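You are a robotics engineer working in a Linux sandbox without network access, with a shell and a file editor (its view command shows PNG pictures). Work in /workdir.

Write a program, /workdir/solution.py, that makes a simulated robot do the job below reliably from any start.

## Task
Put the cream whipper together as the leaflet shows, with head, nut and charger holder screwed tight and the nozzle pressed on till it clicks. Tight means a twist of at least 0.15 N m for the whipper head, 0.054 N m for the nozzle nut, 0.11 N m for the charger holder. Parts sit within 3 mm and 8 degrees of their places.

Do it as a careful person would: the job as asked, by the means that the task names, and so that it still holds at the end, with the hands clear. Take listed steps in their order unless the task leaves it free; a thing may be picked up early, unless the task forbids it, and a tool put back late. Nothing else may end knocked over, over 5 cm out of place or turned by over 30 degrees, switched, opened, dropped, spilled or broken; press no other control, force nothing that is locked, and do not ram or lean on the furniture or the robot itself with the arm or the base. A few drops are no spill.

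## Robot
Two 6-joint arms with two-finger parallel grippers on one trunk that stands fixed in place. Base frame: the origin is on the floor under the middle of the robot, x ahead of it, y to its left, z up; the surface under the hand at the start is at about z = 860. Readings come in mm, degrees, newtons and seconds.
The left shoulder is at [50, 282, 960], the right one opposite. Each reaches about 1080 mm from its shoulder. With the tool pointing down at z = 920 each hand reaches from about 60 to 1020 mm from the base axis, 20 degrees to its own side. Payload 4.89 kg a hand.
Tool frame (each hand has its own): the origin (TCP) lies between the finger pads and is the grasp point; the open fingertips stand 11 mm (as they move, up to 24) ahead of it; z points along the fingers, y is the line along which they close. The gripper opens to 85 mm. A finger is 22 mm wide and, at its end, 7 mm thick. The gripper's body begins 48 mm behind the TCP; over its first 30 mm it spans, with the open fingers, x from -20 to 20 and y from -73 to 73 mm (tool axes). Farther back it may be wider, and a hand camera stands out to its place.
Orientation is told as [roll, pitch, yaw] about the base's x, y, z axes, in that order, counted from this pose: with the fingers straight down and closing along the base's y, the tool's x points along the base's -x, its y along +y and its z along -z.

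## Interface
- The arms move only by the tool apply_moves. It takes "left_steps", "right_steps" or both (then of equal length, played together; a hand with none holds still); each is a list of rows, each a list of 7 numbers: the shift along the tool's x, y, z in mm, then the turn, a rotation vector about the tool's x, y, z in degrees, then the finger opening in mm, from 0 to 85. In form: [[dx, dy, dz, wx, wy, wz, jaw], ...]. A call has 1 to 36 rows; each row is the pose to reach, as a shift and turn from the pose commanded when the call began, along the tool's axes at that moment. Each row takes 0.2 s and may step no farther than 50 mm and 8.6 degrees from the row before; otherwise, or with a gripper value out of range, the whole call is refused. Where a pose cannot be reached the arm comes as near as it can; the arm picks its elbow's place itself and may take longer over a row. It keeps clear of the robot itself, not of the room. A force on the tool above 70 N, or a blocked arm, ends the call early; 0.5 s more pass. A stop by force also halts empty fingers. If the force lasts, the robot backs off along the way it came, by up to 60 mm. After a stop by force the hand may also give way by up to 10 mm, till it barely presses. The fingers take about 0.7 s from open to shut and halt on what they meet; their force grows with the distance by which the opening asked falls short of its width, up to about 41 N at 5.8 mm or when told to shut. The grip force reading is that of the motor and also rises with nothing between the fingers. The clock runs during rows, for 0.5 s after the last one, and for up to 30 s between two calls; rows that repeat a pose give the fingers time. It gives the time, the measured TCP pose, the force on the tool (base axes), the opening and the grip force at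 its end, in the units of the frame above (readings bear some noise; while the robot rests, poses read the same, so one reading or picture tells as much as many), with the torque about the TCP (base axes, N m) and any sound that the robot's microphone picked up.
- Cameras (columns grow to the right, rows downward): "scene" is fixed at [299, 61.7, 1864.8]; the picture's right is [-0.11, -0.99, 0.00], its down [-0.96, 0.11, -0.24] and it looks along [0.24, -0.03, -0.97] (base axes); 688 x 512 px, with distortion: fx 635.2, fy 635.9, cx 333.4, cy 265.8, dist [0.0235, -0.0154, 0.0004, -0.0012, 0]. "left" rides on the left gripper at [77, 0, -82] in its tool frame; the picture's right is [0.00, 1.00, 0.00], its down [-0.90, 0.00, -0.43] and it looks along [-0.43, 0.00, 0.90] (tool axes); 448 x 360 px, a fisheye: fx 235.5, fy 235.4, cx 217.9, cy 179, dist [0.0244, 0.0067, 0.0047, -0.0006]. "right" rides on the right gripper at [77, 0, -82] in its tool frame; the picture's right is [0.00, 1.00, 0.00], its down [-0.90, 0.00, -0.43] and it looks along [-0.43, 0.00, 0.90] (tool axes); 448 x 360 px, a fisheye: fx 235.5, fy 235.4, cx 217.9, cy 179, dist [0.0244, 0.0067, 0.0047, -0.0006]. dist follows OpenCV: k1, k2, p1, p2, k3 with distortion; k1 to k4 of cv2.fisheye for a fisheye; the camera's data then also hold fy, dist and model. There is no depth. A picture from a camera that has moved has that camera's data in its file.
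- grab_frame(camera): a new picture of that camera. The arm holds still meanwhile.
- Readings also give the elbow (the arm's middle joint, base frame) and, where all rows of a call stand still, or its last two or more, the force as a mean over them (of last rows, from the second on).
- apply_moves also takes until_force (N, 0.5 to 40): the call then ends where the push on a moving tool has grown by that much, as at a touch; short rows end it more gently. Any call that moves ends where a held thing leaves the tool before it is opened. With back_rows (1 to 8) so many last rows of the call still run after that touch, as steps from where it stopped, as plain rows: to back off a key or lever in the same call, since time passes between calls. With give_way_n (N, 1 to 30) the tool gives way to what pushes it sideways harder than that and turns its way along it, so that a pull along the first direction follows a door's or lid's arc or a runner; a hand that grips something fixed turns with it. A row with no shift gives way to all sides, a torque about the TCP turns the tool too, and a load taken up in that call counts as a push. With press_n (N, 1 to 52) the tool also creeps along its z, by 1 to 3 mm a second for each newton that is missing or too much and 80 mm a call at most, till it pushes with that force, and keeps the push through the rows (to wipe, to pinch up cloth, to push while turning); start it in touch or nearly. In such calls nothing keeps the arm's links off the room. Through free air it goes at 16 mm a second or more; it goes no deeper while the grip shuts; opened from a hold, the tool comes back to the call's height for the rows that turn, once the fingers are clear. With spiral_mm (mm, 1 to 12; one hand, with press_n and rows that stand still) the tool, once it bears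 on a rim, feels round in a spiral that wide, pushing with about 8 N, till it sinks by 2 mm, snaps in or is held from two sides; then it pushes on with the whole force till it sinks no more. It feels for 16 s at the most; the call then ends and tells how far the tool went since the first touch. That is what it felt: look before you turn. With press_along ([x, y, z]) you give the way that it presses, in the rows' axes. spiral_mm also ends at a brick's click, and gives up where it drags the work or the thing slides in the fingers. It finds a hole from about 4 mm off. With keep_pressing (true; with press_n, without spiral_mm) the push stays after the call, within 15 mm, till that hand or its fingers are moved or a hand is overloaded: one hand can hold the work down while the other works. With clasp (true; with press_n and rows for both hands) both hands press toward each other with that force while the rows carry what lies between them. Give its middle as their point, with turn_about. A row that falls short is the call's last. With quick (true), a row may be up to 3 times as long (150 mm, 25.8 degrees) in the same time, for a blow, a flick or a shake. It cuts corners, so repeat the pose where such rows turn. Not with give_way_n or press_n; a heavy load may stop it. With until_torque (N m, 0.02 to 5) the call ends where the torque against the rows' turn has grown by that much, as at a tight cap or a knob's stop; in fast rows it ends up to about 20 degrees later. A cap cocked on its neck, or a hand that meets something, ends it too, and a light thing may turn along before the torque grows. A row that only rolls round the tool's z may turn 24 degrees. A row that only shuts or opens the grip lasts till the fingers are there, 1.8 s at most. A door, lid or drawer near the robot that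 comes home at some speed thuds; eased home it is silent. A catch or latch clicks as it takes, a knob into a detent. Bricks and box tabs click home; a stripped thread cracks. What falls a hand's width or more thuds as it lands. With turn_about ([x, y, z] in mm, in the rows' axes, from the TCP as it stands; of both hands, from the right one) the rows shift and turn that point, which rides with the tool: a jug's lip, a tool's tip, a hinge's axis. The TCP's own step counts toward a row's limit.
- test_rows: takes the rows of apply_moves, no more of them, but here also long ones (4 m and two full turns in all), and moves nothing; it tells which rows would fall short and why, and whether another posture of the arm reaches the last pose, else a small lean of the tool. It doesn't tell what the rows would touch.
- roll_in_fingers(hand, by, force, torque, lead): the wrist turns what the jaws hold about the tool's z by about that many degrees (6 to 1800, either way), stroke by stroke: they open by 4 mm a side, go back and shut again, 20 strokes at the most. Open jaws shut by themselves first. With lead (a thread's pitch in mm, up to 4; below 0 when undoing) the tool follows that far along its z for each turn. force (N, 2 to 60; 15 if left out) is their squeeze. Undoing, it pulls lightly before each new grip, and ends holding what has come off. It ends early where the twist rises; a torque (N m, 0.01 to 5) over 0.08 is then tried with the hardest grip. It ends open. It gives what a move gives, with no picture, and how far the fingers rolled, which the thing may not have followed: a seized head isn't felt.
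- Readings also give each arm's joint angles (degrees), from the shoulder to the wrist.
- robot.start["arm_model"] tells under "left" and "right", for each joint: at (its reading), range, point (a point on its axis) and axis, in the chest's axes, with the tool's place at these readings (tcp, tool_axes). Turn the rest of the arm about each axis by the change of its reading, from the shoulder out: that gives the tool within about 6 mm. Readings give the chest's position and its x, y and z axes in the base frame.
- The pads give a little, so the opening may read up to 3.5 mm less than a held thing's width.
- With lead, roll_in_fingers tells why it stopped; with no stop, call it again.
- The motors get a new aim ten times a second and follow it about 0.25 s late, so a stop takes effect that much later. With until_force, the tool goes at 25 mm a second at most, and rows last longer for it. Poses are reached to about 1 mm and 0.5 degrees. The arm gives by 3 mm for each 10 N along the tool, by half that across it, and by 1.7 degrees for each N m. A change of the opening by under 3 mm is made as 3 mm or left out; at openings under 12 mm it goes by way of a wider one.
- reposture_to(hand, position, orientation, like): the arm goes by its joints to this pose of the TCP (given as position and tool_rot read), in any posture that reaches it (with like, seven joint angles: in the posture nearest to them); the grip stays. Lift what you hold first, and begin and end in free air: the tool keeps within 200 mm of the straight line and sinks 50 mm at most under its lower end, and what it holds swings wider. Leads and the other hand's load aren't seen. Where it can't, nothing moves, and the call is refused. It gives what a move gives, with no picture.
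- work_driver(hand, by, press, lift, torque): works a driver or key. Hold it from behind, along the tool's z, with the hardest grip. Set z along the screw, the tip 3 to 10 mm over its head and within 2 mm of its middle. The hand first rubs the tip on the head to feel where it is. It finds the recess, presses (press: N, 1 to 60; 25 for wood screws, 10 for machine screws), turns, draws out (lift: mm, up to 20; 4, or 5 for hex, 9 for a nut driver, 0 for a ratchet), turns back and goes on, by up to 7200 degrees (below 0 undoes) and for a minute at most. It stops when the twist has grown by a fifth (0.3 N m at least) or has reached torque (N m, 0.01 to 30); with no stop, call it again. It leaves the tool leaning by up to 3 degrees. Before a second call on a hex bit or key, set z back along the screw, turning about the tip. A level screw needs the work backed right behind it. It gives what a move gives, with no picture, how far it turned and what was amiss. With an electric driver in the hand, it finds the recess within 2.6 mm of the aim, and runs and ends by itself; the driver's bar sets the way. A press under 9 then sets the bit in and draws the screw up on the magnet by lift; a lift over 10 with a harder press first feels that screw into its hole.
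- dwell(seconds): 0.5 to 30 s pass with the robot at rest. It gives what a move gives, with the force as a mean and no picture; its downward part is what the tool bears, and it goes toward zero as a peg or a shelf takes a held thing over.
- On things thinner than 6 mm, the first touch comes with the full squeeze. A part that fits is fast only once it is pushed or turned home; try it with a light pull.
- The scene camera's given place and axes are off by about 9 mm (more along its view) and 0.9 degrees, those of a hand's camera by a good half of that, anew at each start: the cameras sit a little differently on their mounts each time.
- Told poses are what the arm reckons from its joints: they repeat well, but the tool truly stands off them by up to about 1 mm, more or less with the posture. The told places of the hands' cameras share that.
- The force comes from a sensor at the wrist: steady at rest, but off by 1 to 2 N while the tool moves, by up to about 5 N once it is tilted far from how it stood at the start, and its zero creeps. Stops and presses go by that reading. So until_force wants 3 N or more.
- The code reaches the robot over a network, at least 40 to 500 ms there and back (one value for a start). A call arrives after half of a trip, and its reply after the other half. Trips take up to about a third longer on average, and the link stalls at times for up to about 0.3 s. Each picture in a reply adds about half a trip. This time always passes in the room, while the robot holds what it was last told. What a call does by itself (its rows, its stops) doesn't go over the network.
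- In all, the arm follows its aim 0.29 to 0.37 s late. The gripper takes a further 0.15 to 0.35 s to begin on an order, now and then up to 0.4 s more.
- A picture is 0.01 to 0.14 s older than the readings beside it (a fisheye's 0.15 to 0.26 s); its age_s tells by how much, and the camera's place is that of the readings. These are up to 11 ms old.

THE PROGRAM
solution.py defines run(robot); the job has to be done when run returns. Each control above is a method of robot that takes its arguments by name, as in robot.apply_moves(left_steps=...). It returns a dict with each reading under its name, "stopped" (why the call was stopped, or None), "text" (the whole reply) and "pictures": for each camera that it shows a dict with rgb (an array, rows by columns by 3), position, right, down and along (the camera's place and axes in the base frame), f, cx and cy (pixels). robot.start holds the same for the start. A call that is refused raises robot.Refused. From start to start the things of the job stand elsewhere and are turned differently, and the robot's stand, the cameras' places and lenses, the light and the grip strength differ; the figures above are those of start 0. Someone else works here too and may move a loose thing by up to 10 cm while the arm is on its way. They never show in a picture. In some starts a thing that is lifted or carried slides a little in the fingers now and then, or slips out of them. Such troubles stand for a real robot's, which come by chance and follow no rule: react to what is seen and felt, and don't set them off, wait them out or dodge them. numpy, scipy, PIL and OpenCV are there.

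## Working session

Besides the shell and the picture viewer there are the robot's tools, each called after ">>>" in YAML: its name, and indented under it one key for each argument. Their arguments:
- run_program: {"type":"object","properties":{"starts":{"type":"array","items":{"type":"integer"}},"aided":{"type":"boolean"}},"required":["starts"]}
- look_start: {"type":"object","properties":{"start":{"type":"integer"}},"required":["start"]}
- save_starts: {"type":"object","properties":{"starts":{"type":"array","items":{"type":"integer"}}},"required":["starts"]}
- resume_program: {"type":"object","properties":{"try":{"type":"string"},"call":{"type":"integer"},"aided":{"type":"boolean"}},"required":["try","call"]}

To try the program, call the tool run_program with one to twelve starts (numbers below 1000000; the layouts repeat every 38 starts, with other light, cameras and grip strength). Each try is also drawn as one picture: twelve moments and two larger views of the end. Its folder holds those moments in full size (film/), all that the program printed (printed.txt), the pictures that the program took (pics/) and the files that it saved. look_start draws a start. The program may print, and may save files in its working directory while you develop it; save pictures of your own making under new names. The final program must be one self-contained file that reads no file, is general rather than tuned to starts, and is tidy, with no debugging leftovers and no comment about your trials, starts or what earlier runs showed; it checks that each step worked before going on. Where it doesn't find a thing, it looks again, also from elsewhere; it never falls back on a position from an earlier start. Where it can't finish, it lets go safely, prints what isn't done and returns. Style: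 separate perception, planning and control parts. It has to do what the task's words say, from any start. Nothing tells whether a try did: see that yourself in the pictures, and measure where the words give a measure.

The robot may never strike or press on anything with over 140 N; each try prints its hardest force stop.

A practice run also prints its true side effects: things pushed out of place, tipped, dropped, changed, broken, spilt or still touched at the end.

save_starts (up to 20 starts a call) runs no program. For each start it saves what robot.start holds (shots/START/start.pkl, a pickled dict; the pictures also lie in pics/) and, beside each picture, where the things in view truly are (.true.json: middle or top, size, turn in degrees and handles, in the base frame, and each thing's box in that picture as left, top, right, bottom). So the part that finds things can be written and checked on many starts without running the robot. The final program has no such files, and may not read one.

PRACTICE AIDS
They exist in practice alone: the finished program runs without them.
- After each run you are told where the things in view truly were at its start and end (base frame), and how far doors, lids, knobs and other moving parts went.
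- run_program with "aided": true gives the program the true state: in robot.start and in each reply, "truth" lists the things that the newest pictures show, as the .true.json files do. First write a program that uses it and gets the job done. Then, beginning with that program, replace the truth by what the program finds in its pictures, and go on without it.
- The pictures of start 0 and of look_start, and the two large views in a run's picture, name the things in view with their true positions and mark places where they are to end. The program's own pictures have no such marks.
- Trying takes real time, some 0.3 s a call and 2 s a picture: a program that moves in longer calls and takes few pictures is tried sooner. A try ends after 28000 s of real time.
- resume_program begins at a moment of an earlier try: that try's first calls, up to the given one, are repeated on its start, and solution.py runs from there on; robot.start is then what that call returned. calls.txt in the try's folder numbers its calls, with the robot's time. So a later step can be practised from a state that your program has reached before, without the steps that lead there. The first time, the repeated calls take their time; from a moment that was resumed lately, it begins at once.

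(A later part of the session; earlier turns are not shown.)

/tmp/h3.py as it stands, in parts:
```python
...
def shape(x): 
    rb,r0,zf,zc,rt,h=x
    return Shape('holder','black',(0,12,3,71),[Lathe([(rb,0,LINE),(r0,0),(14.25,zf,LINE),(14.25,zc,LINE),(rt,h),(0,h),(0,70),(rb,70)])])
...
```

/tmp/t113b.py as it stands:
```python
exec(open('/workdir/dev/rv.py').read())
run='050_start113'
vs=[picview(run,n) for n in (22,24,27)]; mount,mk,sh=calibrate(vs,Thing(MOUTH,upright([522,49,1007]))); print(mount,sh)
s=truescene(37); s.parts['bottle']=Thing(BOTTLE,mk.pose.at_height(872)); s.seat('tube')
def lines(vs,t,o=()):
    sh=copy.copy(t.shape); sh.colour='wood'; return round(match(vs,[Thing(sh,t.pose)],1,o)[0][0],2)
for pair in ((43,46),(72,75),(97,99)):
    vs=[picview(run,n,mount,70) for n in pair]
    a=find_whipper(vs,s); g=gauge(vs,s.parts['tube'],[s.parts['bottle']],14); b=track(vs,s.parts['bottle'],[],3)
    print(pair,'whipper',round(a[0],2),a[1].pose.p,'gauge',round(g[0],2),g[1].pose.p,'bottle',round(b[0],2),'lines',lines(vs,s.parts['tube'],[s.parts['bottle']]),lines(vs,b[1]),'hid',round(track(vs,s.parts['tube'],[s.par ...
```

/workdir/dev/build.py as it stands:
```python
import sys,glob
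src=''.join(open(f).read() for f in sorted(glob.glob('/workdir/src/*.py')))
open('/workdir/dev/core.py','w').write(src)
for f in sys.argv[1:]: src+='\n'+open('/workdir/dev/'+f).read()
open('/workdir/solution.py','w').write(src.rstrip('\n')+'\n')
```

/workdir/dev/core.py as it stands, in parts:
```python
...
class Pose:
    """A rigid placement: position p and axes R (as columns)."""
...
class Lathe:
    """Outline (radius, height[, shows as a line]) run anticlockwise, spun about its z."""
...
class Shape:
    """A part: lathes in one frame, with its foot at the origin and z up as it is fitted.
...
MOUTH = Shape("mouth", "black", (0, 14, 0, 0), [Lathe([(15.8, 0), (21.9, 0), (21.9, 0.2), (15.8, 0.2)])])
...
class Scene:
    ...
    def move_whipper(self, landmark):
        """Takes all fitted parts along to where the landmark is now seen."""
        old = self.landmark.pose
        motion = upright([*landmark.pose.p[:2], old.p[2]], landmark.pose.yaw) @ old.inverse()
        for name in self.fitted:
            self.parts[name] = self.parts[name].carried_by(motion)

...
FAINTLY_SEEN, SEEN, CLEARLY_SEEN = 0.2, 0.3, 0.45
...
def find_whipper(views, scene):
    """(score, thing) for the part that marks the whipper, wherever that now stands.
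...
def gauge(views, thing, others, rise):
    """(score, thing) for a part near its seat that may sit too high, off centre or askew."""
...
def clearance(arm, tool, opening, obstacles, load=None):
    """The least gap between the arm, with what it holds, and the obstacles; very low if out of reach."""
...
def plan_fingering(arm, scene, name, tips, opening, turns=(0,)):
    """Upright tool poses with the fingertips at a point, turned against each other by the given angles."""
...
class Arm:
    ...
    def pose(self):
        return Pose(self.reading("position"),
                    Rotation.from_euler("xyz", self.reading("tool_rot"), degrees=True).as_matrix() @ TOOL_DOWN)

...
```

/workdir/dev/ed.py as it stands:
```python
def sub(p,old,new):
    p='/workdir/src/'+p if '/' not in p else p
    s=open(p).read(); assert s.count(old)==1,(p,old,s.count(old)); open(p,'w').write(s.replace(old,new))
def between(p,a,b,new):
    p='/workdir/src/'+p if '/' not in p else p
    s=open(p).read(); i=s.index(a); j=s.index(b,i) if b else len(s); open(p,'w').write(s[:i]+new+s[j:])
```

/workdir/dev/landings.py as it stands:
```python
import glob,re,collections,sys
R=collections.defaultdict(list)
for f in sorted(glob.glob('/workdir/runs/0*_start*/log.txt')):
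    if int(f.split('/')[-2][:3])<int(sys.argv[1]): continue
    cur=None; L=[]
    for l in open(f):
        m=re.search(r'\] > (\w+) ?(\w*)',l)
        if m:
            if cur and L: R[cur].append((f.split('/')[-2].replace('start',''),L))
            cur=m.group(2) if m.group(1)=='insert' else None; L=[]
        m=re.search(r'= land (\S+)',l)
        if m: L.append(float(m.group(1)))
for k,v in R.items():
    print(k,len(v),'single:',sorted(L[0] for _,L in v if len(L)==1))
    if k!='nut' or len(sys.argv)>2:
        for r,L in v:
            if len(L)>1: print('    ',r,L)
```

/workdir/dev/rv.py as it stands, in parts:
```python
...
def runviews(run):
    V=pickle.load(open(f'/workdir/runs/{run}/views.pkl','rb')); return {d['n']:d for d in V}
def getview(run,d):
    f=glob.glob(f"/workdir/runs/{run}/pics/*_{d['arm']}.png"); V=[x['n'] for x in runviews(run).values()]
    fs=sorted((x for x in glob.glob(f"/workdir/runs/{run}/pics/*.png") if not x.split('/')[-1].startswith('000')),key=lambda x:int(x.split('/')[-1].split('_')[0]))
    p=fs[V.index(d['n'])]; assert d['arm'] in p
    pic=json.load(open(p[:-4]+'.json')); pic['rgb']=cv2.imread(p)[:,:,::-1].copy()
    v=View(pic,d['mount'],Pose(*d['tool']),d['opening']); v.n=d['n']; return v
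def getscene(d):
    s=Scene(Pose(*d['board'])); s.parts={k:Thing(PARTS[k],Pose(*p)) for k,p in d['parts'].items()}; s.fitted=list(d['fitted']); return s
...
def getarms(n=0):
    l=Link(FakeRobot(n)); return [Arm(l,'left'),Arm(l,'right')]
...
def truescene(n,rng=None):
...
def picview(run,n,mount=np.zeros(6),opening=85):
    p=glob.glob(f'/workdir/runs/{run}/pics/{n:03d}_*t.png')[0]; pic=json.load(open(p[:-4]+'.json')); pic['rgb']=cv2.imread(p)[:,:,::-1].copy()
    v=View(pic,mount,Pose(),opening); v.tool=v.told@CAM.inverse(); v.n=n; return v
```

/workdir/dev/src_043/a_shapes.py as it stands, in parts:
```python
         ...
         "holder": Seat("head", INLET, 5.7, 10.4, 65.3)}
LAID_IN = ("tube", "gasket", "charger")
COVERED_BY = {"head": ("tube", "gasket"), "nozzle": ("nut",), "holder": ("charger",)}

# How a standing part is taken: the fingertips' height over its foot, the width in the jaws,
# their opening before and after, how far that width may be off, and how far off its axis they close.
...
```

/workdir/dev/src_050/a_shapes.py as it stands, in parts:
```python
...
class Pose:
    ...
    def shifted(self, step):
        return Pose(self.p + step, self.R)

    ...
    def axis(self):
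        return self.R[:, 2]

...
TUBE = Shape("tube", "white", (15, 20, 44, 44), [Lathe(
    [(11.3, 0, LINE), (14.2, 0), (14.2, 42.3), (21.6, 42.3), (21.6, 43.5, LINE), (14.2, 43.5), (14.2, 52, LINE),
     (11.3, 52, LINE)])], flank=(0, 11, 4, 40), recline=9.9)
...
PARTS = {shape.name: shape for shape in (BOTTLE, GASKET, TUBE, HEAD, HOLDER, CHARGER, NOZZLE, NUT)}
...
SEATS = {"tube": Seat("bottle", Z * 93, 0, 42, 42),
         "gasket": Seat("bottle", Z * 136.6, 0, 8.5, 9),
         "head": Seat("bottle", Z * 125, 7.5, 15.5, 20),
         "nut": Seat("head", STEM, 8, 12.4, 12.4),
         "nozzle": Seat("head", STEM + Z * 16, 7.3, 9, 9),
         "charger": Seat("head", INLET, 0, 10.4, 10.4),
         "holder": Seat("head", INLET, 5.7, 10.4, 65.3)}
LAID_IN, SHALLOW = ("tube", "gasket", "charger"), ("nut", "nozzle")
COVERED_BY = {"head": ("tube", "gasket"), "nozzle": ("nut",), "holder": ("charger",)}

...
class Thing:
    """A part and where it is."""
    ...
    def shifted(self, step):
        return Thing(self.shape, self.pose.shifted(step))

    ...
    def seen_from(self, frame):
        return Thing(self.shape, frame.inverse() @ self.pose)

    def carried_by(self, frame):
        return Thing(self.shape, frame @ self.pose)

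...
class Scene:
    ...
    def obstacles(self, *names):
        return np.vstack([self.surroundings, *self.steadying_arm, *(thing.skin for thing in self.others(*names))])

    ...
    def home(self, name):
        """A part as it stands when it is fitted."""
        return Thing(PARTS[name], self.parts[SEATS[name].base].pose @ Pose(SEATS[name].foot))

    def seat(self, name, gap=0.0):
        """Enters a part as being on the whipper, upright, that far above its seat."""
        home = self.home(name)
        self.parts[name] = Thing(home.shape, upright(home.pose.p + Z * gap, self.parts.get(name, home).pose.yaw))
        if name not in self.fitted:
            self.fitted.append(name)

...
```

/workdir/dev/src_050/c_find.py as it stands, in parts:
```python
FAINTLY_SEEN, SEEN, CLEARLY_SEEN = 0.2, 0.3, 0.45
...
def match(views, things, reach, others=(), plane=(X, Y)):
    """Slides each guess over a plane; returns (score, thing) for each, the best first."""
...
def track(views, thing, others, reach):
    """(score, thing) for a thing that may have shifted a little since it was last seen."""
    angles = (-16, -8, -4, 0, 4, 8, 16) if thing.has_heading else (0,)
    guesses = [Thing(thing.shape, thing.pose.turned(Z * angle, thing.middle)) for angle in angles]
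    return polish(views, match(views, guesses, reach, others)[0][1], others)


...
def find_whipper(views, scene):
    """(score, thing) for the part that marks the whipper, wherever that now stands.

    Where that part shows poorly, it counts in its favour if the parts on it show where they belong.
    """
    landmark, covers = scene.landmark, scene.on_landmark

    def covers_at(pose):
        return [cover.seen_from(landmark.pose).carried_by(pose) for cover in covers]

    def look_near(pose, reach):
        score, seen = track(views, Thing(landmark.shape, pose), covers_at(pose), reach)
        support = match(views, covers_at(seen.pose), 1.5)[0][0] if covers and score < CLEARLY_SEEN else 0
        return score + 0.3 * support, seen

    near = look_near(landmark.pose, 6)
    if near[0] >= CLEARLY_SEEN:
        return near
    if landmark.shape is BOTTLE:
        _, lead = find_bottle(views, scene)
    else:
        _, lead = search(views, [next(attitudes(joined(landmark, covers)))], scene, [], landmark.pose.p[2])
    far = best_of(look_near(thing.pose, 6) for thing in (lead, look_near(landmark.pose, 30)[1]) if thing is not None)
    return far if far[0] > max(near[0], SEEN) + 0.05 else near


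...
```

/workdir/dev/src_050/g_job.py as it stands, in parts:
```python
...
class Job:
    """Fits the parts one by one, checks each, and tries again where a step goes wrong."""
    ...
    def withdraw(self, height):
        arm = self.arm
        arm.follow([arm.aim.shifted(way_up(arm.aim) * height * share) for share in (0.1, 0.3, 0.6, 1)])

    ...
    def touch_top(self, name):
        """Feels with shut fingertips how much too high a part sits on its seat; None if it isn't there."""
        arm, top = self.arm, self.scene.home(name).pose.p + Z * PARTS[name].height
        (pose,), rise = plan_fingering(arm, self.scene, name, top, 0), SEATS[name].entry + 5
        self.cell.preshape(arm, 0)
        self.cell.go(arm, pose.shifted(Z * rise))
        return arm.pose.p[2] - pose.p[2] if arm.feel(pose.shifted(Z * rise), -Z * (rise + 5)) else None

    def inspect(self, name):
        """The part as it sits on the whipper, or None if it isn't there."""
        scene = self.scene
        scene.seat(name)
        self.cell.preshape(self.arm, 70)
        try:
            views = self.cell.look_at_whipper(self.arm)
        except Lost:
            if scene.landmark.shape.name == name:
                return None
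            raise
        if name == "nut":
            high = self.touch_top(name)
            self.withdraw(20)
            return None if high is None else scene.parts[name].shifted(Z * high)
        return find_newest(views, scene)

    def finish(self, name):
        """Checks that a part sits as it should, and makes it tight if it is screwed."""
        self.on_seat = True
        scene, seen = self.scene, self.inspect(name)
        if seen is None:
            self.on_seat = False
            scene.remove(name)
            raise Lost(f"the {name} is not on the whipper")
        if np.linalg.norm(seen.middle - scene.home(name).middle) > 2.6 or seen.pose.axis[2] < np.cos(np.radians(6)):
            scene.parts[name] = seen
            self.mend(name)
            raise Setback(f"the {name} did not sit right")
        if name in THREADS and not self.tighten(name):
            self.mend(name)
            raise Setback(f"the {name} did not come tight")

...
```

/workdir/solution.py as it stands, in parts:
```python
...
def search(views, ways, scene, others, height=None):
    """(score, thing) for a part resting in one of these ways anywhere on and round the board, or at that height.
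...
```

View /tmp/a.png

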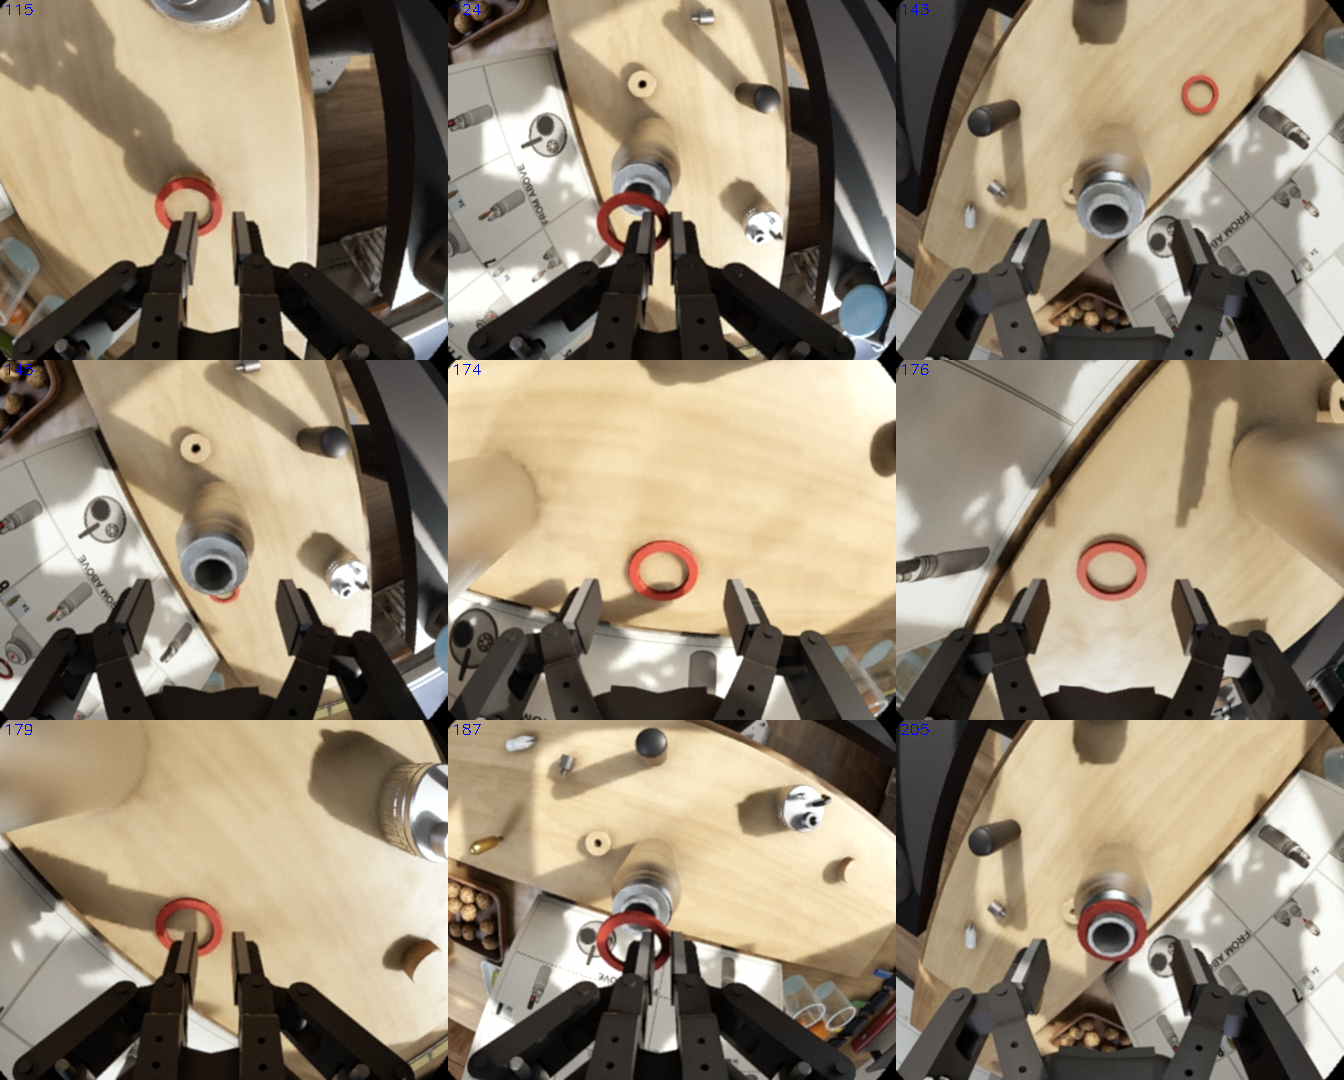

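```bash
cd /workdir && python3 - <<'E'
exec(open('/workdir/dev/ed.py').read())
sub('a_shapes.py','LAID_IN, SHALLOW = ("tube", "gasket", "charger"), ("nut", "nozzle")\n','''LAID_IN = ("tube", "gasket", "charger")
SHALLOW = ("nut", "nozzle")
TOLD_BY_TOUCH = ("tube", "nut", "nozzle", "holder")
''')
sub('a_shapes.py','''    def seat(self, name, gap=0.0):''','''    def is_home(self, thing):
        off = np.linalg.norm(thing.middle - self.home(thing.shape.name).middle)
        return off < 2.6 and thing.pose.axis[2] > np.cos(np.radians(6))

    def seat(self, name, gap=0.0):''')
between('c_find.py','''    Where that part shows poorly, it counts''','''    near = look_near(landmark.pose, 6)''','''    Where that part shows poorly, it counts in its favour if the parts on it, or the bottle round the tube,
    show where they belong.
    """
    landmark, covers = scene.landmark, scene.on_landmark
    witnesses = covers + [scene.parts["bottle"]] * (landmark.shape is TUBE)

    def moved(things, pose):
        return [thing.seen_from(landmark.pose).carried_by(pose) for thing in things]

    def look_near(pose, reach):
        score, seen = track(views, Thing(landmark.shape, pose), moved(covers, pose), reach)
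        support = match(views, moved(witnesses, seen.pose), 1.5)[0][0] if witnesses and score < CLEARLY_SEEN else 0
        return score + 0.3 * support, seen

''')
sub('g_job.py','''        arm, top = self.arm, self.scene.home(name).pose.p + Z * PARTS[name].height
''','''        arm, top = self.arm, max(self.scene.home(name).skin, key=lambda point: point[2])
''')
sub('g_job.py','''        """The part as it sits on the whipper, or None if it isn't there."""''','''        """The part as it sits on the whipper, or None if it isn't there; where the views leave doubt, it is felt."""''')
between('g_job.py','''        if name == "nut":
            high = self.touch_top(name)''','''    def finish(self, name):''','''        seen = None if name == "nut" else find_newest(views, scene)
        if name not in TOLD_BY_TOUCH or (seen is not None and scene.is_home(seen)):
            return seen
        high = self.touch_top(name)
        self.withdraw(20)
        return None if high is None else scene.parts[name].shifted(Z * high)

''')
sub('g_job.py','''        if np.linalg.norm(seen.middle - scene.home(name).middle) > 2.6 or seen.pose.axis[2] < np.cos(np.radians(6)):''','''        if not scene.is_home(seen):''')
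E
cat > dev/inj4.py <<'E'
_fn=find_newest
def find_newest(views,scene): return None if scene.fitted[-1] in TOLD_BY_TOUCH else _fn(views,scene)
_fit4=Job.fit
def _f4(self,name,on_seat=False):
    return _fit4(self,name,on_seat or name in('tube','nozzle','holder') and round(self.cell.link.robot.start['left_position'][0]*10)%2==0)
Job.fit=_f4
E
python3 dev/build.py dbg.py log.py inj4.py && python3 dev/check.py && python3 /tmp/t113b.py && python3 - <<'E'
exec(open('/workdir/dev/rv.py').read())
for n in (34,3,17):
    s=truescene(n); arms=getarms(n)
    for name in SEATS:
        s.seat(name)
        if name in TOLD_BY_TOUCH:
            top=max(s.home(name).skin,key=lambda p:p[2]); arm=arms[1]
            (p,)=plan_fingering(arm,s,name,top,0); print(n,name,np.round(top-s.home(name).pose.p,1),round(clearance(arm,p.shifted(-Z*5),0,s.obstacles(name)),1))
E
```

```text
checked 2248 lines
[-0.31 -0.79 -2.93 -0.43 -0.08 -0.04] 0.7805772334527311
(43, 46) whipper 0.44 [521.02  48.67 965.  ] gauge 0.31 [521.98  48.76 964.4 ] bottle 0.6 lines 0.51 0.65 hid 0.31
(72, 75) whipper 0.5 [521.47  48.89 965.  ] gauge 0.4 [522.05  48.62 964.87] bottle 0.5 lines 0.63 0.54 hid 0.4
(97, 99) whipper 0.49 [521.43  48.98 965.  ] gauge 0.39 [521.77  48.8  964.87] bottle 0.51 lines 0.61 0.54 hid 0.39
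34 tube [13.7  3.8 52. ] 5.0
34 nut [-3.8 -2.  24.5] 7.1
34 nozzle [-3.  -2.3 37.5] 24.0
34 holder [ 0.  0. 75.] 4.7
3 tube [13.7  3.8 52. ] 5.0
3 nut [ 2.1  3.8 24.5] 7.1
3 nozzle [ 1.3  3.6 37.5] 24.0
3 holder [ 0.  0. 75.] 4.7
17 tube [13.7  3.8 52. ] 5.0
17 nut [ 0.5 -4.3 24.5] 7.1
17 nozzle [ 1.  -3.7 37.5] 24.0
17 holder [ 0.  0. 75.] 4.7
```

>>> run_program:
  starts: [113,89,90,91,92,93]
  aided: true

```text
start 113: the program ran to its end; ended at 1450 s after 626 calls; force stops 0; side effects: none; picture: runs/051_start113/film.png
truly, at the start (base frame, mm): whipper bottle middle [522.0, 49.0, 939.0], turned 161.0 degrees; measuring tube middle [503.0, -111.0, 898.0], turned 13.0 degrees; head gasket middle [427.0, 195.0, 892.0], turned -101.0 degrees; gas charger middle [453.0, 111.0, 904.0], turned 31.0 degrees; whipper head middle [336.0, 75.0, 894.0], turned -12.0 degrees; nozzle nut middle [522.0, -12.0, 881.0], turned 93.0 degrees; piping nozzle middle [309.0, -127.0, 880.0], turned 147.0 degrees; charger holder middle [305.0, -60.0, 886.0], turned -44.0 degrees; juice glass middle [699.0, 314.0, 903.0], turned 79.0 degrees; leaflet middle [679.0, -59.0, 993.0], turned -101.0 degrees; dairy board middle [435.0, -30.0, 875.0], turned -101.0 degrees; juice glass middle [680.0, 216.0, 903.0], turned 79.0 degrees; raclette pan middle [655.0, 528.0, 871.0], turned -11.0 degrees; raclette cheese slice middle [554.0, 577.0, 868.0]; cheese plate middle [517.0, 584.0, 864.0], turned 79.0 degrees; orange half middle [826.0, 366.0, 892.0], turned 79.0 degrees
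truly, at the end (base frame, mm): whipper bottle middle [522.0, 52.0, 939.0], turned 151.0 degrees; whipper head middle [522.0, 44.0, 1019.0], turned -178.0 degrees; nozzle nut middle [539.0, 53.0, 1040.0], turned 141.0 degrees; piping nozzle middle [539.0, 52.0, 1062.0], turned 4.0 degrees; charger holder middle [508.0, 52.0, 1065.0], turned -35.0 degrees; walnut middle [553.0, -425.0, 880.0], turned 101.0 degrees; raclette cheese slice middle [479.0, 591.0, 868.0]; walnut middle [558.0, -387.0, 880.0], turned 86.0 degrees; hazelnut cup middle [530.0, -615.0, 898.0], turned -131.0 degrees; walnut middle [562.0, -348.0, 879.0], turned 132.0 degrees; cheese plate middle [517.0, 584.0, 864.0], turned 79.0 degrees; walnut middle [585.0, -431.0, 879.0], turned 95.0 degrees; walnut middle [593.0, -394.0, 879.0], turned 122.0 degrees; raclette cheese slice middle [554.0, 577.0, 868.0]; nut tray middle [602.0, -391.0, 875.0], turned 79.0 degrees; walnut middle [613.0, -352.0, 880.0], turned 111.0 degrees
tube: the tube is not on the whipper
nozzle: the nozzle is not on the whipper
nozzle: the nozzle is not under the fingers
holder: the holder is not on the whipper
The whipper is put together.
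END 626 1449.8 holder

start 89: the program ran to its end; ended at 1323 s after 584 calls; force stops 0; side effects: none; picture: runs/051_start89/film.png
truly, at the start (base frame, mm): whipper bottle middle [548.0, 16.0, 939.0], turned -41.0 degrees; measuring tube middle [407.0, 169.0, 898.0], turned 56.0 degrees; head gasket middle [465.0, 296.0, 892.0], turned -93.0 degrees; gas charger middle [471.0, -189.0, 904.0], turned 4.0 degrees; whipper head middle [580.0, 254.0, 894.0], turned 178.0 degrees; nozzle nut middle [406.0, 99.0, 881.0], turned -93.0 degrees; piping nozzle middle [522.0, -82.0, 880.0], turned 127.0 degrees; charger holder middle [428.0, 1.0, 886.0], turned -117.0 degrees; juice glass middle [718.0, 321.0, 903.0], turned 87.0 degrees; dairy board middle [505.0, 74.0, 875.0], turned -93.0 degrees; juice glass middle [723.0, 421.0, 903.0], turned 87.0 degrees; leaflet middle [755.0, 48.0, 993.0], turned -93.0 degrees
truly, at the end (base frame, mm): whipper bottle middle [551.0, 17.0, 939.0], turned -47.0 degrees; whipper head middle [549.0, 25.0, 1019.0], turned 12.0 degrees; nozzle nut middle [534.0, 13.0, 1040.0], turned 22.0 degrees; piping nozzle middle [534.0, 13.0, 1062.0], turned 88.0 degrees; charger holder middle [564.0, 20.0, 1065.0], turned 101.0 degrees; cheese plate middle [505.0, 662.0, 864.0], turned 87.0 degrees; raclette cheese slice middle [543.0, 660.0, 868.0]
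tube: the tube is not on the whipper
nozzle: the nozzle is not on the whipper
holder: the holder is not on the whipper
The whipper is put together.
END 584 1322.7 holder

start 90: the program ran to its end; ended at 1509 s after 628 calls; force stops 0; side effects: none; picture: runs/051_start90/film.png
truly, at the start (base frame, mm): whipper bottle middle [581.0, -101.0, 939.0], turned -77.0 degrees; measuring tube middle [456.0, -140.0, 898.0], turned -118.0 degrees; head gasket middle [528.0, 148.0, 892.0], turned -97.0 degrees; gas charger middle [546.0, 52.0, 904.0], turned -54.0 degrees; whipper head middle [648.0, 116.0, 894.0], turned 45.0 degrees; nozzle nut middle [436.0, 39.0, 881.0], turned -66.0 degrees; piping nozzle middle [473.0, -21.0, 880.0], turned 53.0 degrees; charger holder middle [532.0, -248.0, 886.0], turned -138.0 degrees; dairy board middle [552.0, -76.0, 875.0], turned -97.0 degrees; leaflet middle [795.0, -114.0, 993.0], turned -97.0 degrees; walnut middle [700.0, -410.0, 879.0], turned 137.0 degrees; walnut middle [699.0, -449.0, 880.0], turned 90.0 degrees; walnut middle [751.0, -411.0, 880.0], turned 115.0 degrees; walnut middle [697.0, -488.0, 880.0], turned 106.0 degrees; walnut middle [734.0, -454.0, 879.0], turned 126.0 degrees; nut tray middle [744.0, -450.0, 875.0], turned 83.0 degrees
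truly, at the end (base frame, mm): whipper bottle middle [582.0, -100.0, 939.0], turned -85.0 degrees; gas charger middle [596.0, -100.0, 1059.0], turned -84.0 degrees; whipper head middle [582.0, -92.0, 1019.0], turned 0.0 degrees; nozzle nut middle [565.0, -100.0, 1040.0], turned -23.0 degrees; piping nozzle middle [565.0, -100.0, 1062.0], turned 118.0 degrees; charger holder middle [596.0, -100.0, 1065.0], turned 9.0 degrees; raclette cheese slice middle [547.0, 520.0, 868.0]; cheese plate middle [585.0, 515.0, 864.0], turned 83.0 degrees; raclette cheese slice middle [622.0, 511.0, 868.0]
tube: the tube is not on the whipper
tube: the tube did not sit right
nozzle: the nozzle is not on the whipper
holder: the holder is not on the whipper
holder: the holder is no longer where it was
The whipper is put together.
END 628 1508.9 holder

start 91: the program ran to its end; ended at 1369 s after 519 calls; force stops 0; side effects: none; picture: runs/051_start91/film.png
truly, at the start (base frame, mm): whipper bottle middle [399.0, -163.0, 939.0], turned 100.0 degrees; measuring tube middle [327.0, 26.0, 898.0], turned 1.0 degrees; head gasket middle [382.0, 148.0, 892.0], turned -88.0 degrees; gas charger middle [525.0, 30.0, 904.0], turned -129.0 degrees; whipper head middle [511.0, 114.0, 894.0], turned -97.0 degrees; nozzle nut middle [456.0, -242.0, 881.0], turned -121.0 degrees; piping nozzle middle [551.0, -283.0, 880.0], turned 124.0 degrees; charger holder middle [531.0, -156.0, 886.0], turned 114.0 degrees; walnut middle [637.0, -367.0, 879.0], turned 146.0 degrees; walnut middle [642.0, -406.0, 880.0], turned 99.0 degrees; walnut middle [646.0, -445.0, 880.0], turned 115.0 degrees; walnut middle [688.0, -360.0, 880.0], turned 124.0 degrees; walnut middle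 [678.0, -405.0, 879.0], turned 135.0 degrees; walnut middle [679.0, -443.0, 879.0], turned 108.0 degrees; nut tray middle [686.0, -399.0, 875.0], turned 92.0 degrees; walnut middle [722.0, -357.0, 879.0], turned 118.0 degrees
truly, at the end (base frame, mm): whipper bottle middle [398.0, -166.0, 939.0], turned 97.0 degrees; whipper head middle [390.0, -168.0, 1019.0], turned 99.0 degrees; nozzle nut middle [401.0, -183.0, 1040.0], turned 112.0 degrees; piping nozzle middle [401.0, -183.0, 1062.0], turned 88.0 degrees; charger holder middle [396.0, -153.0, 1065.0], turned -102.0 degrees; raclette cheese slice middle [338.0, 527.0, 868.0]; cheese plate middle [376.0, 528.0, 864.0], turned 92.0 degrees; raclette cheese slice middle [414.0, 530.0, 868.0]; raclette pan middle [523.0, 506.0, 871.0], turned 2.0 degrees; juice glass middle [616.0, 308.0, 903.0], turned 92.0 degrees; raclette pan middle [621.0, 510.0, 871.0], turned 2.0 degrees; walnut middle [642.0, -406.0, 880.0], turned 99.0 degrees
The whipper is put together.
END 519 1369.0 holder

start 92: the program ran to its end; ended at 1409 s after 622 calls; force stops 0; side effects: none; picture: runs/051_start92/film.png
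truly, at the start (base frame, mm): whipper bottle middle [586.0, -121.0, 939.0], turned 50.0 degrees; measuring tube middle [562.0, -207.0, 898.0], turned 167.0 degrees; head gasket middle [505.0, 151.0, 892.0], turned -85.0 degrees; gas charger middle [694.0, -216.0, 904.0], turned 83.0 degrees; whipper head middle [626.0, 165.0, 894.0], turned -112.0 degrees; nozzle nut middle [683.0, -309.0, 881.0], turned -55.0 degrees; piping nozzle middle [472.0, -350.0, 880.0], turned -24.0 degrees; charger holder middle [488.0, -209.0, 886.0], turned 109.0 degrees
truly, at the end (base frame, mm): whipper bottle middle [586.0, -121.0, 939.0], turned 48.0 degrees; gas charger middle [597.0, -112.0, 1059.0], turned 110.0 degrees; whipper head middle [581.0, -115.0, 1019.0], turned 41.0 degrees; nozzle nut middle [574.0, -132.0, 1040.0], turned -109.0 degrees; piping nozzle middle [574.0, -132.0, 1062.0], turned -170.0 degrees; charger holder middle [597.0, -112.0, 1065.0], turned 70.0 degrees; raclette cheese slice middle [449.0, 549.0, 868.0]; cheese plate middle [487.0, 552.0, 864.0], turned 95.0 degrees; raclette cheese slice middle [525.0, 555.0, 868.0]
truly, parts that move: fondue fork drawer slides from 0 (shut) to 361 (open) mm: 0 at the start, 0 to 0 on the way, 0 at the end; linen drawer slides from 0 (shut) to 361 (open) mm: 0 at the start, 0 to 0 on the way, 0 at the end
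nozzle: the nozzle is no longer where it was
tube: the tube is not on the whipper
nozzle: the nozzle is not on the whipper
holder: the holder is not on the whipper
The whipper is put together.
END 622 1408.6 holder

start 93: the program ran to its end; ended at 1225 s after 499 calls; force stops 0; side effects: none; picture: runs/051_start93/film.png
truly, at the start (base frame, mm): whipper bottle middle [401.0, 169.0, 939.0], turned 169.0 degrees; measuring tube middle [320.0, 82.0, 898.0], turned 48.0 degrees; head gasket middle [369.0, 332.0, 892.0], turned -86.0 degrees; gas charger middle [329.0, 154.0, 904.0], turned -174.0 degrees; whipper head middle [502.0, 303.0, 894.0], turned -135.0 degrees; nozzle nut middle [320.0, 6.0, 881.0], turned -64.0 degrees; piping nozzle middle [445.0, -133.0, 880.0], turned -8.0 degrees; charger holder middle [521.0, 41.0, 886.0], turned 21.0 degrees; dairy board middle [435.0, 116.0, 875.0], turned -86.0 degrees; juice glass middle [602.0, 484.0, 903.0], turned 94.0 degrees; juice glass middle [610.0, 384.0, 903.0], turned 94.0 degrees; leaflet middle [682.0, 119.0, 993.0], turned -86.0 degrees; orange half middle [718.0, 483.0, 892.0], turned 94.0 degrees; orange half middle [724.0, 398.0, 892.0], turned 94.0 degrees; orange half middle [711.0, 568.0, 892.0], turned 94.0 degrees; breakfast board middle [719.0, 471.0, 867.0], turned 94.0 degrees
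truly, at the end (base frame, mm): whipper bottle middle [400.0, 172.0, 939.0], turned 164.0 degrees; whipper head middle [398.0, 180.0, 1019.0], turned 17.0 degrees; nozzle nut middle [384.0, 167.0, 1040.0], turned -46.0 degrees; piping nozzle middle [384.0, 167.0, 1062.0], turned 72.0 degrees; charger holder middle [414.0, 176.0, 1065.0], turned 81.0 degrees; juice glass middle [602.0, 484.0, 903.0], turned 94.0 degrees; juice glass middle [610.0, 384.0, 903.0], turned 94.0 degrees
The whipper is put together.
END 499 1225.1 holder
```

```bash
cd /workdir; for d in runs/051_*; do echo $d $(grep -E "> touch_top|= touch_top" $d/log.txt | sed -E 's/.*touch_top//' | tr -d '\n'); done; python3 dev/landings.py 51 1
```

```text
runs/051_start113 tube -0.2 nut 1.0 nozzle nozzle 0.8 holder holder 0.6
runs/051_start89 tube tube 0.6 nut 1.2 nozzle nozzle 1.1 holder holder 0.7
runs/051_start90 tube tube 3.7 tube 0.0 nut 0.3 nozzle nozzle 0.9 holder holder 0.5
runs/051_start91 tube -0.9 nut 0.2 nozzle 0.2 holder -0.4
runs/051_start92 tube tube -0.1 nut 0.9 nozzle nozzle 0.7 holder holder 0.2
runs/051_start93 tube 0.8 nut 0.9 nozzle 1.3 holder 0.9
tube 7 single: [-0.9, -0.2, -0.1, -0.0, 0.0, 0.3, 3.8]
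head 6 single: [-0.3, 0.1, 0.1, 0.3, 0.5, 2.6]
nut 6 single: []
     051_113 [3.5, 2.9, -0.4]
     051_89 [3.9, 0.1]
     051_90 [3.7, -0.2]
     051_91 [3.3, 2.5, 3.6, 3.8, 3.5, 3.4, -0.6]
     051_92 [4.0, 3.4, 3.9, 3.9, 4.0, 0.0]
     051_93 [3.2, 3.7, 3.5, 3.3, 3.3, -0.4]
nozzle 6 single: []
     051_113 [1.8, 0.4]
     051_89 [2.1, 1.1, 0.9]
     051_90 [2.1, 0.0]
     051_91 [1.8, 0.6]
     051_92 [1.8, 0.5]
     051_93 [1.7, 1.8, 1.8, 1.7, 1.6, 0.2]
charger 6 single: [-0.2, -0.2, -0.1, -0.1, 0.0, 0.3]
holder 6 single: [0.3, 0.3, 0.4, 0.6, 0.8, 0.9]
```

```bash
cd /workdir && grep -n -A22 "> insert tube" runs/051_start90/log.txt | head -34 | sed -E 's/ +/ /g' | cut -c1-170; python3 dev/build.py && python3 dev/check.py && awk 'length>120' solution.py | wc -l; grep -n -i -E "truth|debug|pickle|open\(|TODO|start [0-9]|run [0-9]" solution.py; cp solution.py dev/solution_052.py; cp -r src dev/src_052
python3 - <<'E'
import glob,re,collections
R=collections.defaultdict(list)
for f in sorted(glob.glob('/workdir/runs/051*/log.txt')):
    cur=None
    for l in open(f):
        m=re.search(r'\] > (\w+) ?(\w*)',l)
        if m and m.group(1)=='tighten': cur=m.group(2); T=[]
        elif m and m.group(1)=='free_hands' and cur: R[cur].append(max(T)); cur=None
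        m=re.search(r'press_n.* Tz (\S+)',l)
        if m and cur: T.append(float(m.group(1)))
    R['snaps'].append(open(f).read().count('snap'))
print(dict(R))
E
```

```text
68:[93 257] > insert tube
69-[93 257] plan_insertion [ 580.5 -100.4 1033.7] yaw20 ax[ 0. -0. -1.] (0.4s)
70-[93 257] plan_ascent [ 514.8 -124.3 965.7] yaw20 ax[ 0. -0. -1.] (0.0s)
71-[96 262] track [96] 0.42 bottle [ 580.9 -100.2 872. ] yaw0 tilt0.0 | true d[-0.1 0.8] z[872.0, 1007.0] tilt0 (0.0s)
72-[97 271] mv r 36 until_for=3.0 [580.5, -100.4, 1043.2] 20.0 F [-0.8, -0.3, 0.5] Tz 0.02 w 27.9 
73-[98 274] mv r 14 until_for=3.0 [580.7, -100.4, 1032.8] 20.0 F [-0.9, -0.4, 0.8] Tz 0.01 w 27.9 stopped in row 12 (right hand): the force on 
74-[98 274] = land -0.9
75-[98 274] > secure tube
76-[100 277] mv r 1 [580.7, -100.4, 1032.8] 20.0 F [-0.8, -0.2, 0.3] Tz 0.01 w 52.0 
77-[101 279] > finish tube
78-[102 280] mv r 1 [580.5, -100.7, 1062.7] 20.0 F [-0.2, -0.2, -1.0] Tz 0.0 w 70.0 
79-[106 288] find_whipper [104, 106] 0.55 tube [ 580.5 -100.3 965. ] yaw0 tilt0.0 | true d[-0.5 0.7] z[965.0, 1017.0] tilt0 (0.0s)
80-[106 288] > touch_top tube
81-[107 291] mv r 1 [580.5, -100.6, 1051.9] -30.0 F [-0.4, -0.2, 0.1] Tz 0.01 w 0.0 
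82-[109 301] mv r 36 until_for=3.0 [594.1, -96.5, 1046.2] 15.1 F [-0.2, -0.5, 1.0] Tz 0.01 w 0.0 
83-[110 303] TRUTH whipper bottle [581.0, -101.0, 939.0] -> [589.0, -104.0, 943.0] tilt 7
84-[110 303] TRUTH measuring tube [581.0, -101.0, 991.0] -> [596.0, -107.0, 994.0] tilt 7
85-[110 303] mv r 10 until_for=3.0 [593.8, -95.5, 1044.4] 15.1 F [-2.4, 0.8, 9.7] Tz -0.01 w 0.0 stopped in row 8 (right hand): the force on t
86-[110 303] = touch_top 3.7
87-[111 305] TRUTH whipper bottle [589.0, -104.0, 943.0] -> [581.0, -101.0, 939.0] tilt 0
88-[111 305] TRUTH measuring tube [596.0, -107.0, 994.0] -> [581.0, -101.0, 991.0] tilt 0
89-[111 305] > mend tube
90-[111 305] plan_regrip right 9.8 [ 580.5 -100.3 1036.7] yaw18 ax[ 0. 0. -1.] (0.5s)
--
94:[117 317] > insert tube
95-[117 317] plan_insertion [ 580.3 -100.3 1033.5] yaw18 ax[ 0. -0. -1.] (0.3s)
96-[117 317] plan_ascent None (0.2s)
97-[119 319] track [119] 0.39 bottle [ 580.8 -100.5 872. ] yaw0 tilt0.0 | true d[-0.2 0.5] z[872.0, 1007.0] tilt0 (0.0s)
98-[120 328] mv r 36 until_for=3.0 [580.7, -100.6, 1043.0] 18.1 F [-0.3, -0.5, 0.5] Tz 0.01 w 27.9 
99-[121 330] mv r 14 until_for=3.0 [580.9, -100.5, 1037.3] 18.2 F [-0.4, -0.2, 0.9] Tz 0.02 w 27.9 stopped in row 8 (right hand): the force on t
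100-[121 330] = land 3.8
101-[121 330] > secure tube
102-[123 333] mv r 1 [580.9, -100.5, 1037.3] 18.1 F [-0.7, -0.3, 0.3] Tz 0.01 w 52.0 
103-[124 335] !! in finish the tube did not sit right
checked 2248 lines
0
{'head': [0.54, 0.34, 0.65, 0.44, 0.36, 0.51], 'nut': [0.16, 0.13, 0.17, 0.17, 0.19, 0.12], 'holder': [0.17, 0.24, 0.2, 0.29, 0.35, 0.22], 'snaps': [1, 1, 1, 1, 1, 1]}
```

```bash
cd /workdir; cat > /tmp/tubes.py <<'E'
exec(open('/workdir/dev/rv.py').read())
import re
def lines(vs,t,o=()):
    sh=copy.copy(t.shape); sh.colour='wood'; return match(vs,[Thing(sh,t.pose)],1,o)[0][0]
R={0:[],1:[]}
def add(k,tag,vs,s):
    sc,seen=find_whipper(vs,s)
    if sc>SEEN: s.move_whipper(seen)
    g=gauge(vs,s.parts['tube'],[s.parts['bottle']],14); b=track(vs,s.parts['bottle'],[],3)
    lt=lines(vs,g[1],[s.parts['bottle']])
    R[k].append((sc,g[0],g[0]-b[0],lt,lt-lines(vs,b[1]),s.is_home(g[1])))
for f in sorted(glob.glob('/workdir/runs/0*_start*/log.txt')):
    run=f.split('/')[-2]
    if int(run[:3])<38 or run[:3] in('042','046','047','049') or not glob.glob(f'/workdir/runs/{run}/pics/*.png'): continue
    T=open(f).read(); V=runviews(run)
    for k,w in ((0,'bottle'),(1,'tube')):
        m=re.search(r'find_whipper \[(\d+), (\d+)\] \S+ '+w,T)
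        if not m: continue
        try: vs=[getview(run,V[int(n)]) for n in m.groups()]
        except Exception as e: continue
        s=getscene(V[int(m.group(2))]); s.seat('tube'); add(k,run,vs,s)
run='050_start113'; mount=np.array([-0.31,-0.79,-2.93,-0.43,-0.08,-0.04])
for k,pair in ((0,(43,46)),(1,(72,75)),(1,(97,99))):
    s=truescene(37); s.seat('tube'); add(k,run,[picview(run,n,mount,70) for n in pair],s)
for k in R:
    A=np.sort(np.array(R[k],float),axis=0); print(k,len(A),'whipper gauge margin lines linemargin home'); print(A[[0,1,2,len(A)//2,-3,-2,-1]])
E
timeout 570 python3 /tmp/tubes.py
```

```text
0 61 whipper gauge margin lines linemargin home
[[ 0.4   0.23 -0.42  0.43 -0.18  1.  ]
 [ 0.4   0.23 -0.4   0.43 -0.17  1.  ]
 [ 0.42  0.25 -0.4   0.44 -0.16  1.  ]
 [ 0.49  0.34 -0.29  0.51 -0.06  1.  ]
 [ 0.62  0.47 -0.15  0.55  0.02  1.  ]
 [ 0.62  0.5  -0.14  0.55  0.02  1.  ]
 [ 0.62  0.5  -0.14  0.56  0.02  1.  ]]
1 62 whipper gauge margin lines linemargin home
[[ 0.27  0.2  -0.4   0.48 -0.15  1.  ]
 [ 0.45  0.31 -0.32  0.48 -0.15  1.  ]
 [ 0.47  0.39 -0.19  0.5  -0.06  1.  ]
 [ 0.6   0.67  0.23  0.7   0.24  1.  ]
 [ 0.65  0.72  0.3   0.75  0.3   1.  ]
 [ 0.66  0.72  0.3   0.75  0.31  1.  ]
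 [ 0.66  0.73  0.32  0.76  0.32  1.  ]]
```

```bash
cd /workdir && sed -i "s/m=re.search(r'find_whipper \\\\\[(\\\\d+), (\\\\d+)\\\\\] \\\\S+ '+w,T)/m=re.search(r'find_whipper \\\\[(\\\\d+), (\\\\d+)\\\\] \\\\S+ '+w,T[T.find('> secure tube'):] if k else T)/; s/A\[\[0,1,2,len/A[[0,1,2,3,4,5,len/" /tmp/tubes.py && grep -n "re.search" /tmp/tubes.py && timeout 570 python3 /tmp/tubes.py
```

```text
17:        m=re.search(r'find_whipper \[(\d+), (\d+)\] \S+ '+w,T[T.find('> secure tube'):] if k else T)
0 61 whipper gauge margin lines linemargin home
[[ 0.4   0.23 -0.42  0.43 -0.18  1.  ]
 [ 0.4   0.23 -0.4   0.43 -0.17  1.  ]
 [ 0.42  0.25 -0.4   0.44 -0.16  1.  ]
 [ 0.42  0.25 -0.39  0.45 -0.14  1.  ]
 [ 0.42  0.27 -0.38  0.45 -0.14  1.  ]
 [ 0.43  0.28 -0.37  0.46 -0.14  1.  ]
 [ 0.49  0.34 -0.29  0.51 -0.06  1.  ]
 [ 0.62  0.47 -0.15  0.55  0.02  1.  ]
 [ 0.62  0.5  -0.14  0.55  0.02  1.  ]
 [ 0.62  0.5  -0.14  0.56  0.02  1.  ]]
1 62 whipper gauge margin lines linemargin home
[[ 0.45  0.39 -0.12  0.6   0.07  1.  ]
 [ 0.47  0.4  -0.1   0.61  0.09  1.  ]
 [ 0.48  0.41 -0.1   0.62  0.09  1.  ]
 [ 0.5   0.45  0.07  0.62  0.09  1.  ]
 [ 0.5   0.51  0.09  0.63  0.09  1.  ]
 [ 0.51  0.54  0.1   0.63  0.11  1.  ]
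 [ 0.6   0.67  0.24  0.7   0.24  1.  ]
 [ 0.65  0.72  0.3   0.75  0.3   1.  ]
 [ 0.66  0.72  0.3   0.75  0.31  1.  ]
 [ 0.66  0.73  0.32  0.76  0.32  1.  ]]
```

```bash
cd /workdir && python3 - <<'E'
s=open('/tmp/tubes.py').read()
s=s.replace("    R[k].append((sc,g[0],g[0]-b[0],lt,lt-lines(vs,b[1]),s.is_home(g[1])))","""    c=lines(vs,Thing(COLLAR,g[1].pose@Pose(Z*51.8))); m=lines(vs,Thing(MOUTH,b[1].pose.shifted(Z*135)))
    c2=match(vs,[Thing(COLLAR,s.parts['tube'].pose@Pose(Z*51.8))],1)[0][0]
    R[k].append((c,m,c-m,c2))""").replace("R={0","COLLAR=Shape('collar','wood',(0,10,0,0),[Lathe([(11.3,0),(14.2,0),(14.2,.2),(11.3,.2)])])\nR={0")
open('/tmp/tubes2.py','w').write(s)
E
timeout 570 python3 /tmp/tubes2.py
```

```text
0 61 whipper gauge margin lines linemargin home
[[ 0.15  0.74 -0.64  0.16]
 [ 0.2   0.75 -0.64  0.2 ]
 [ 0.2   0.75 -0.63  0.2 ]
 [ 0.2   0.78 -0.63  0.2 ]
 [ 0.21  0.78 -0.63  0.2 ]
 [ 0.22  0.78 -0.63  0.2 ]
 [ 0.25  0.83 -0.58  0.24]
 [ 0.29  0.88 -0.52  0.28]
 [ 0.29  0.88 -0.52  0.28]
 [ 0.3   0.89 -0.49  0.29]]
1 62 whipper gauge margin lines linemargin home
[[ 0.49  0.47 -0.02  0.48]
 [ 0.54  0.48  0.04  0.53]
 [ 0.57  0.48  0.04  0.57]
 [ 0.59  0.49  0.04  0.58]
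 [ 0.6   0.49  0.05  0.6 ]
 [ 0.6   0.5   0.05  0.6 ]
 [ 0.69  0.54  0.14  0.68]
 [ 0.76  0.61  0.22  0.75]
 [ 0.76  0.61  0.24  0.77]
 [ 0.77  0.62  0.24  0.77]]
```

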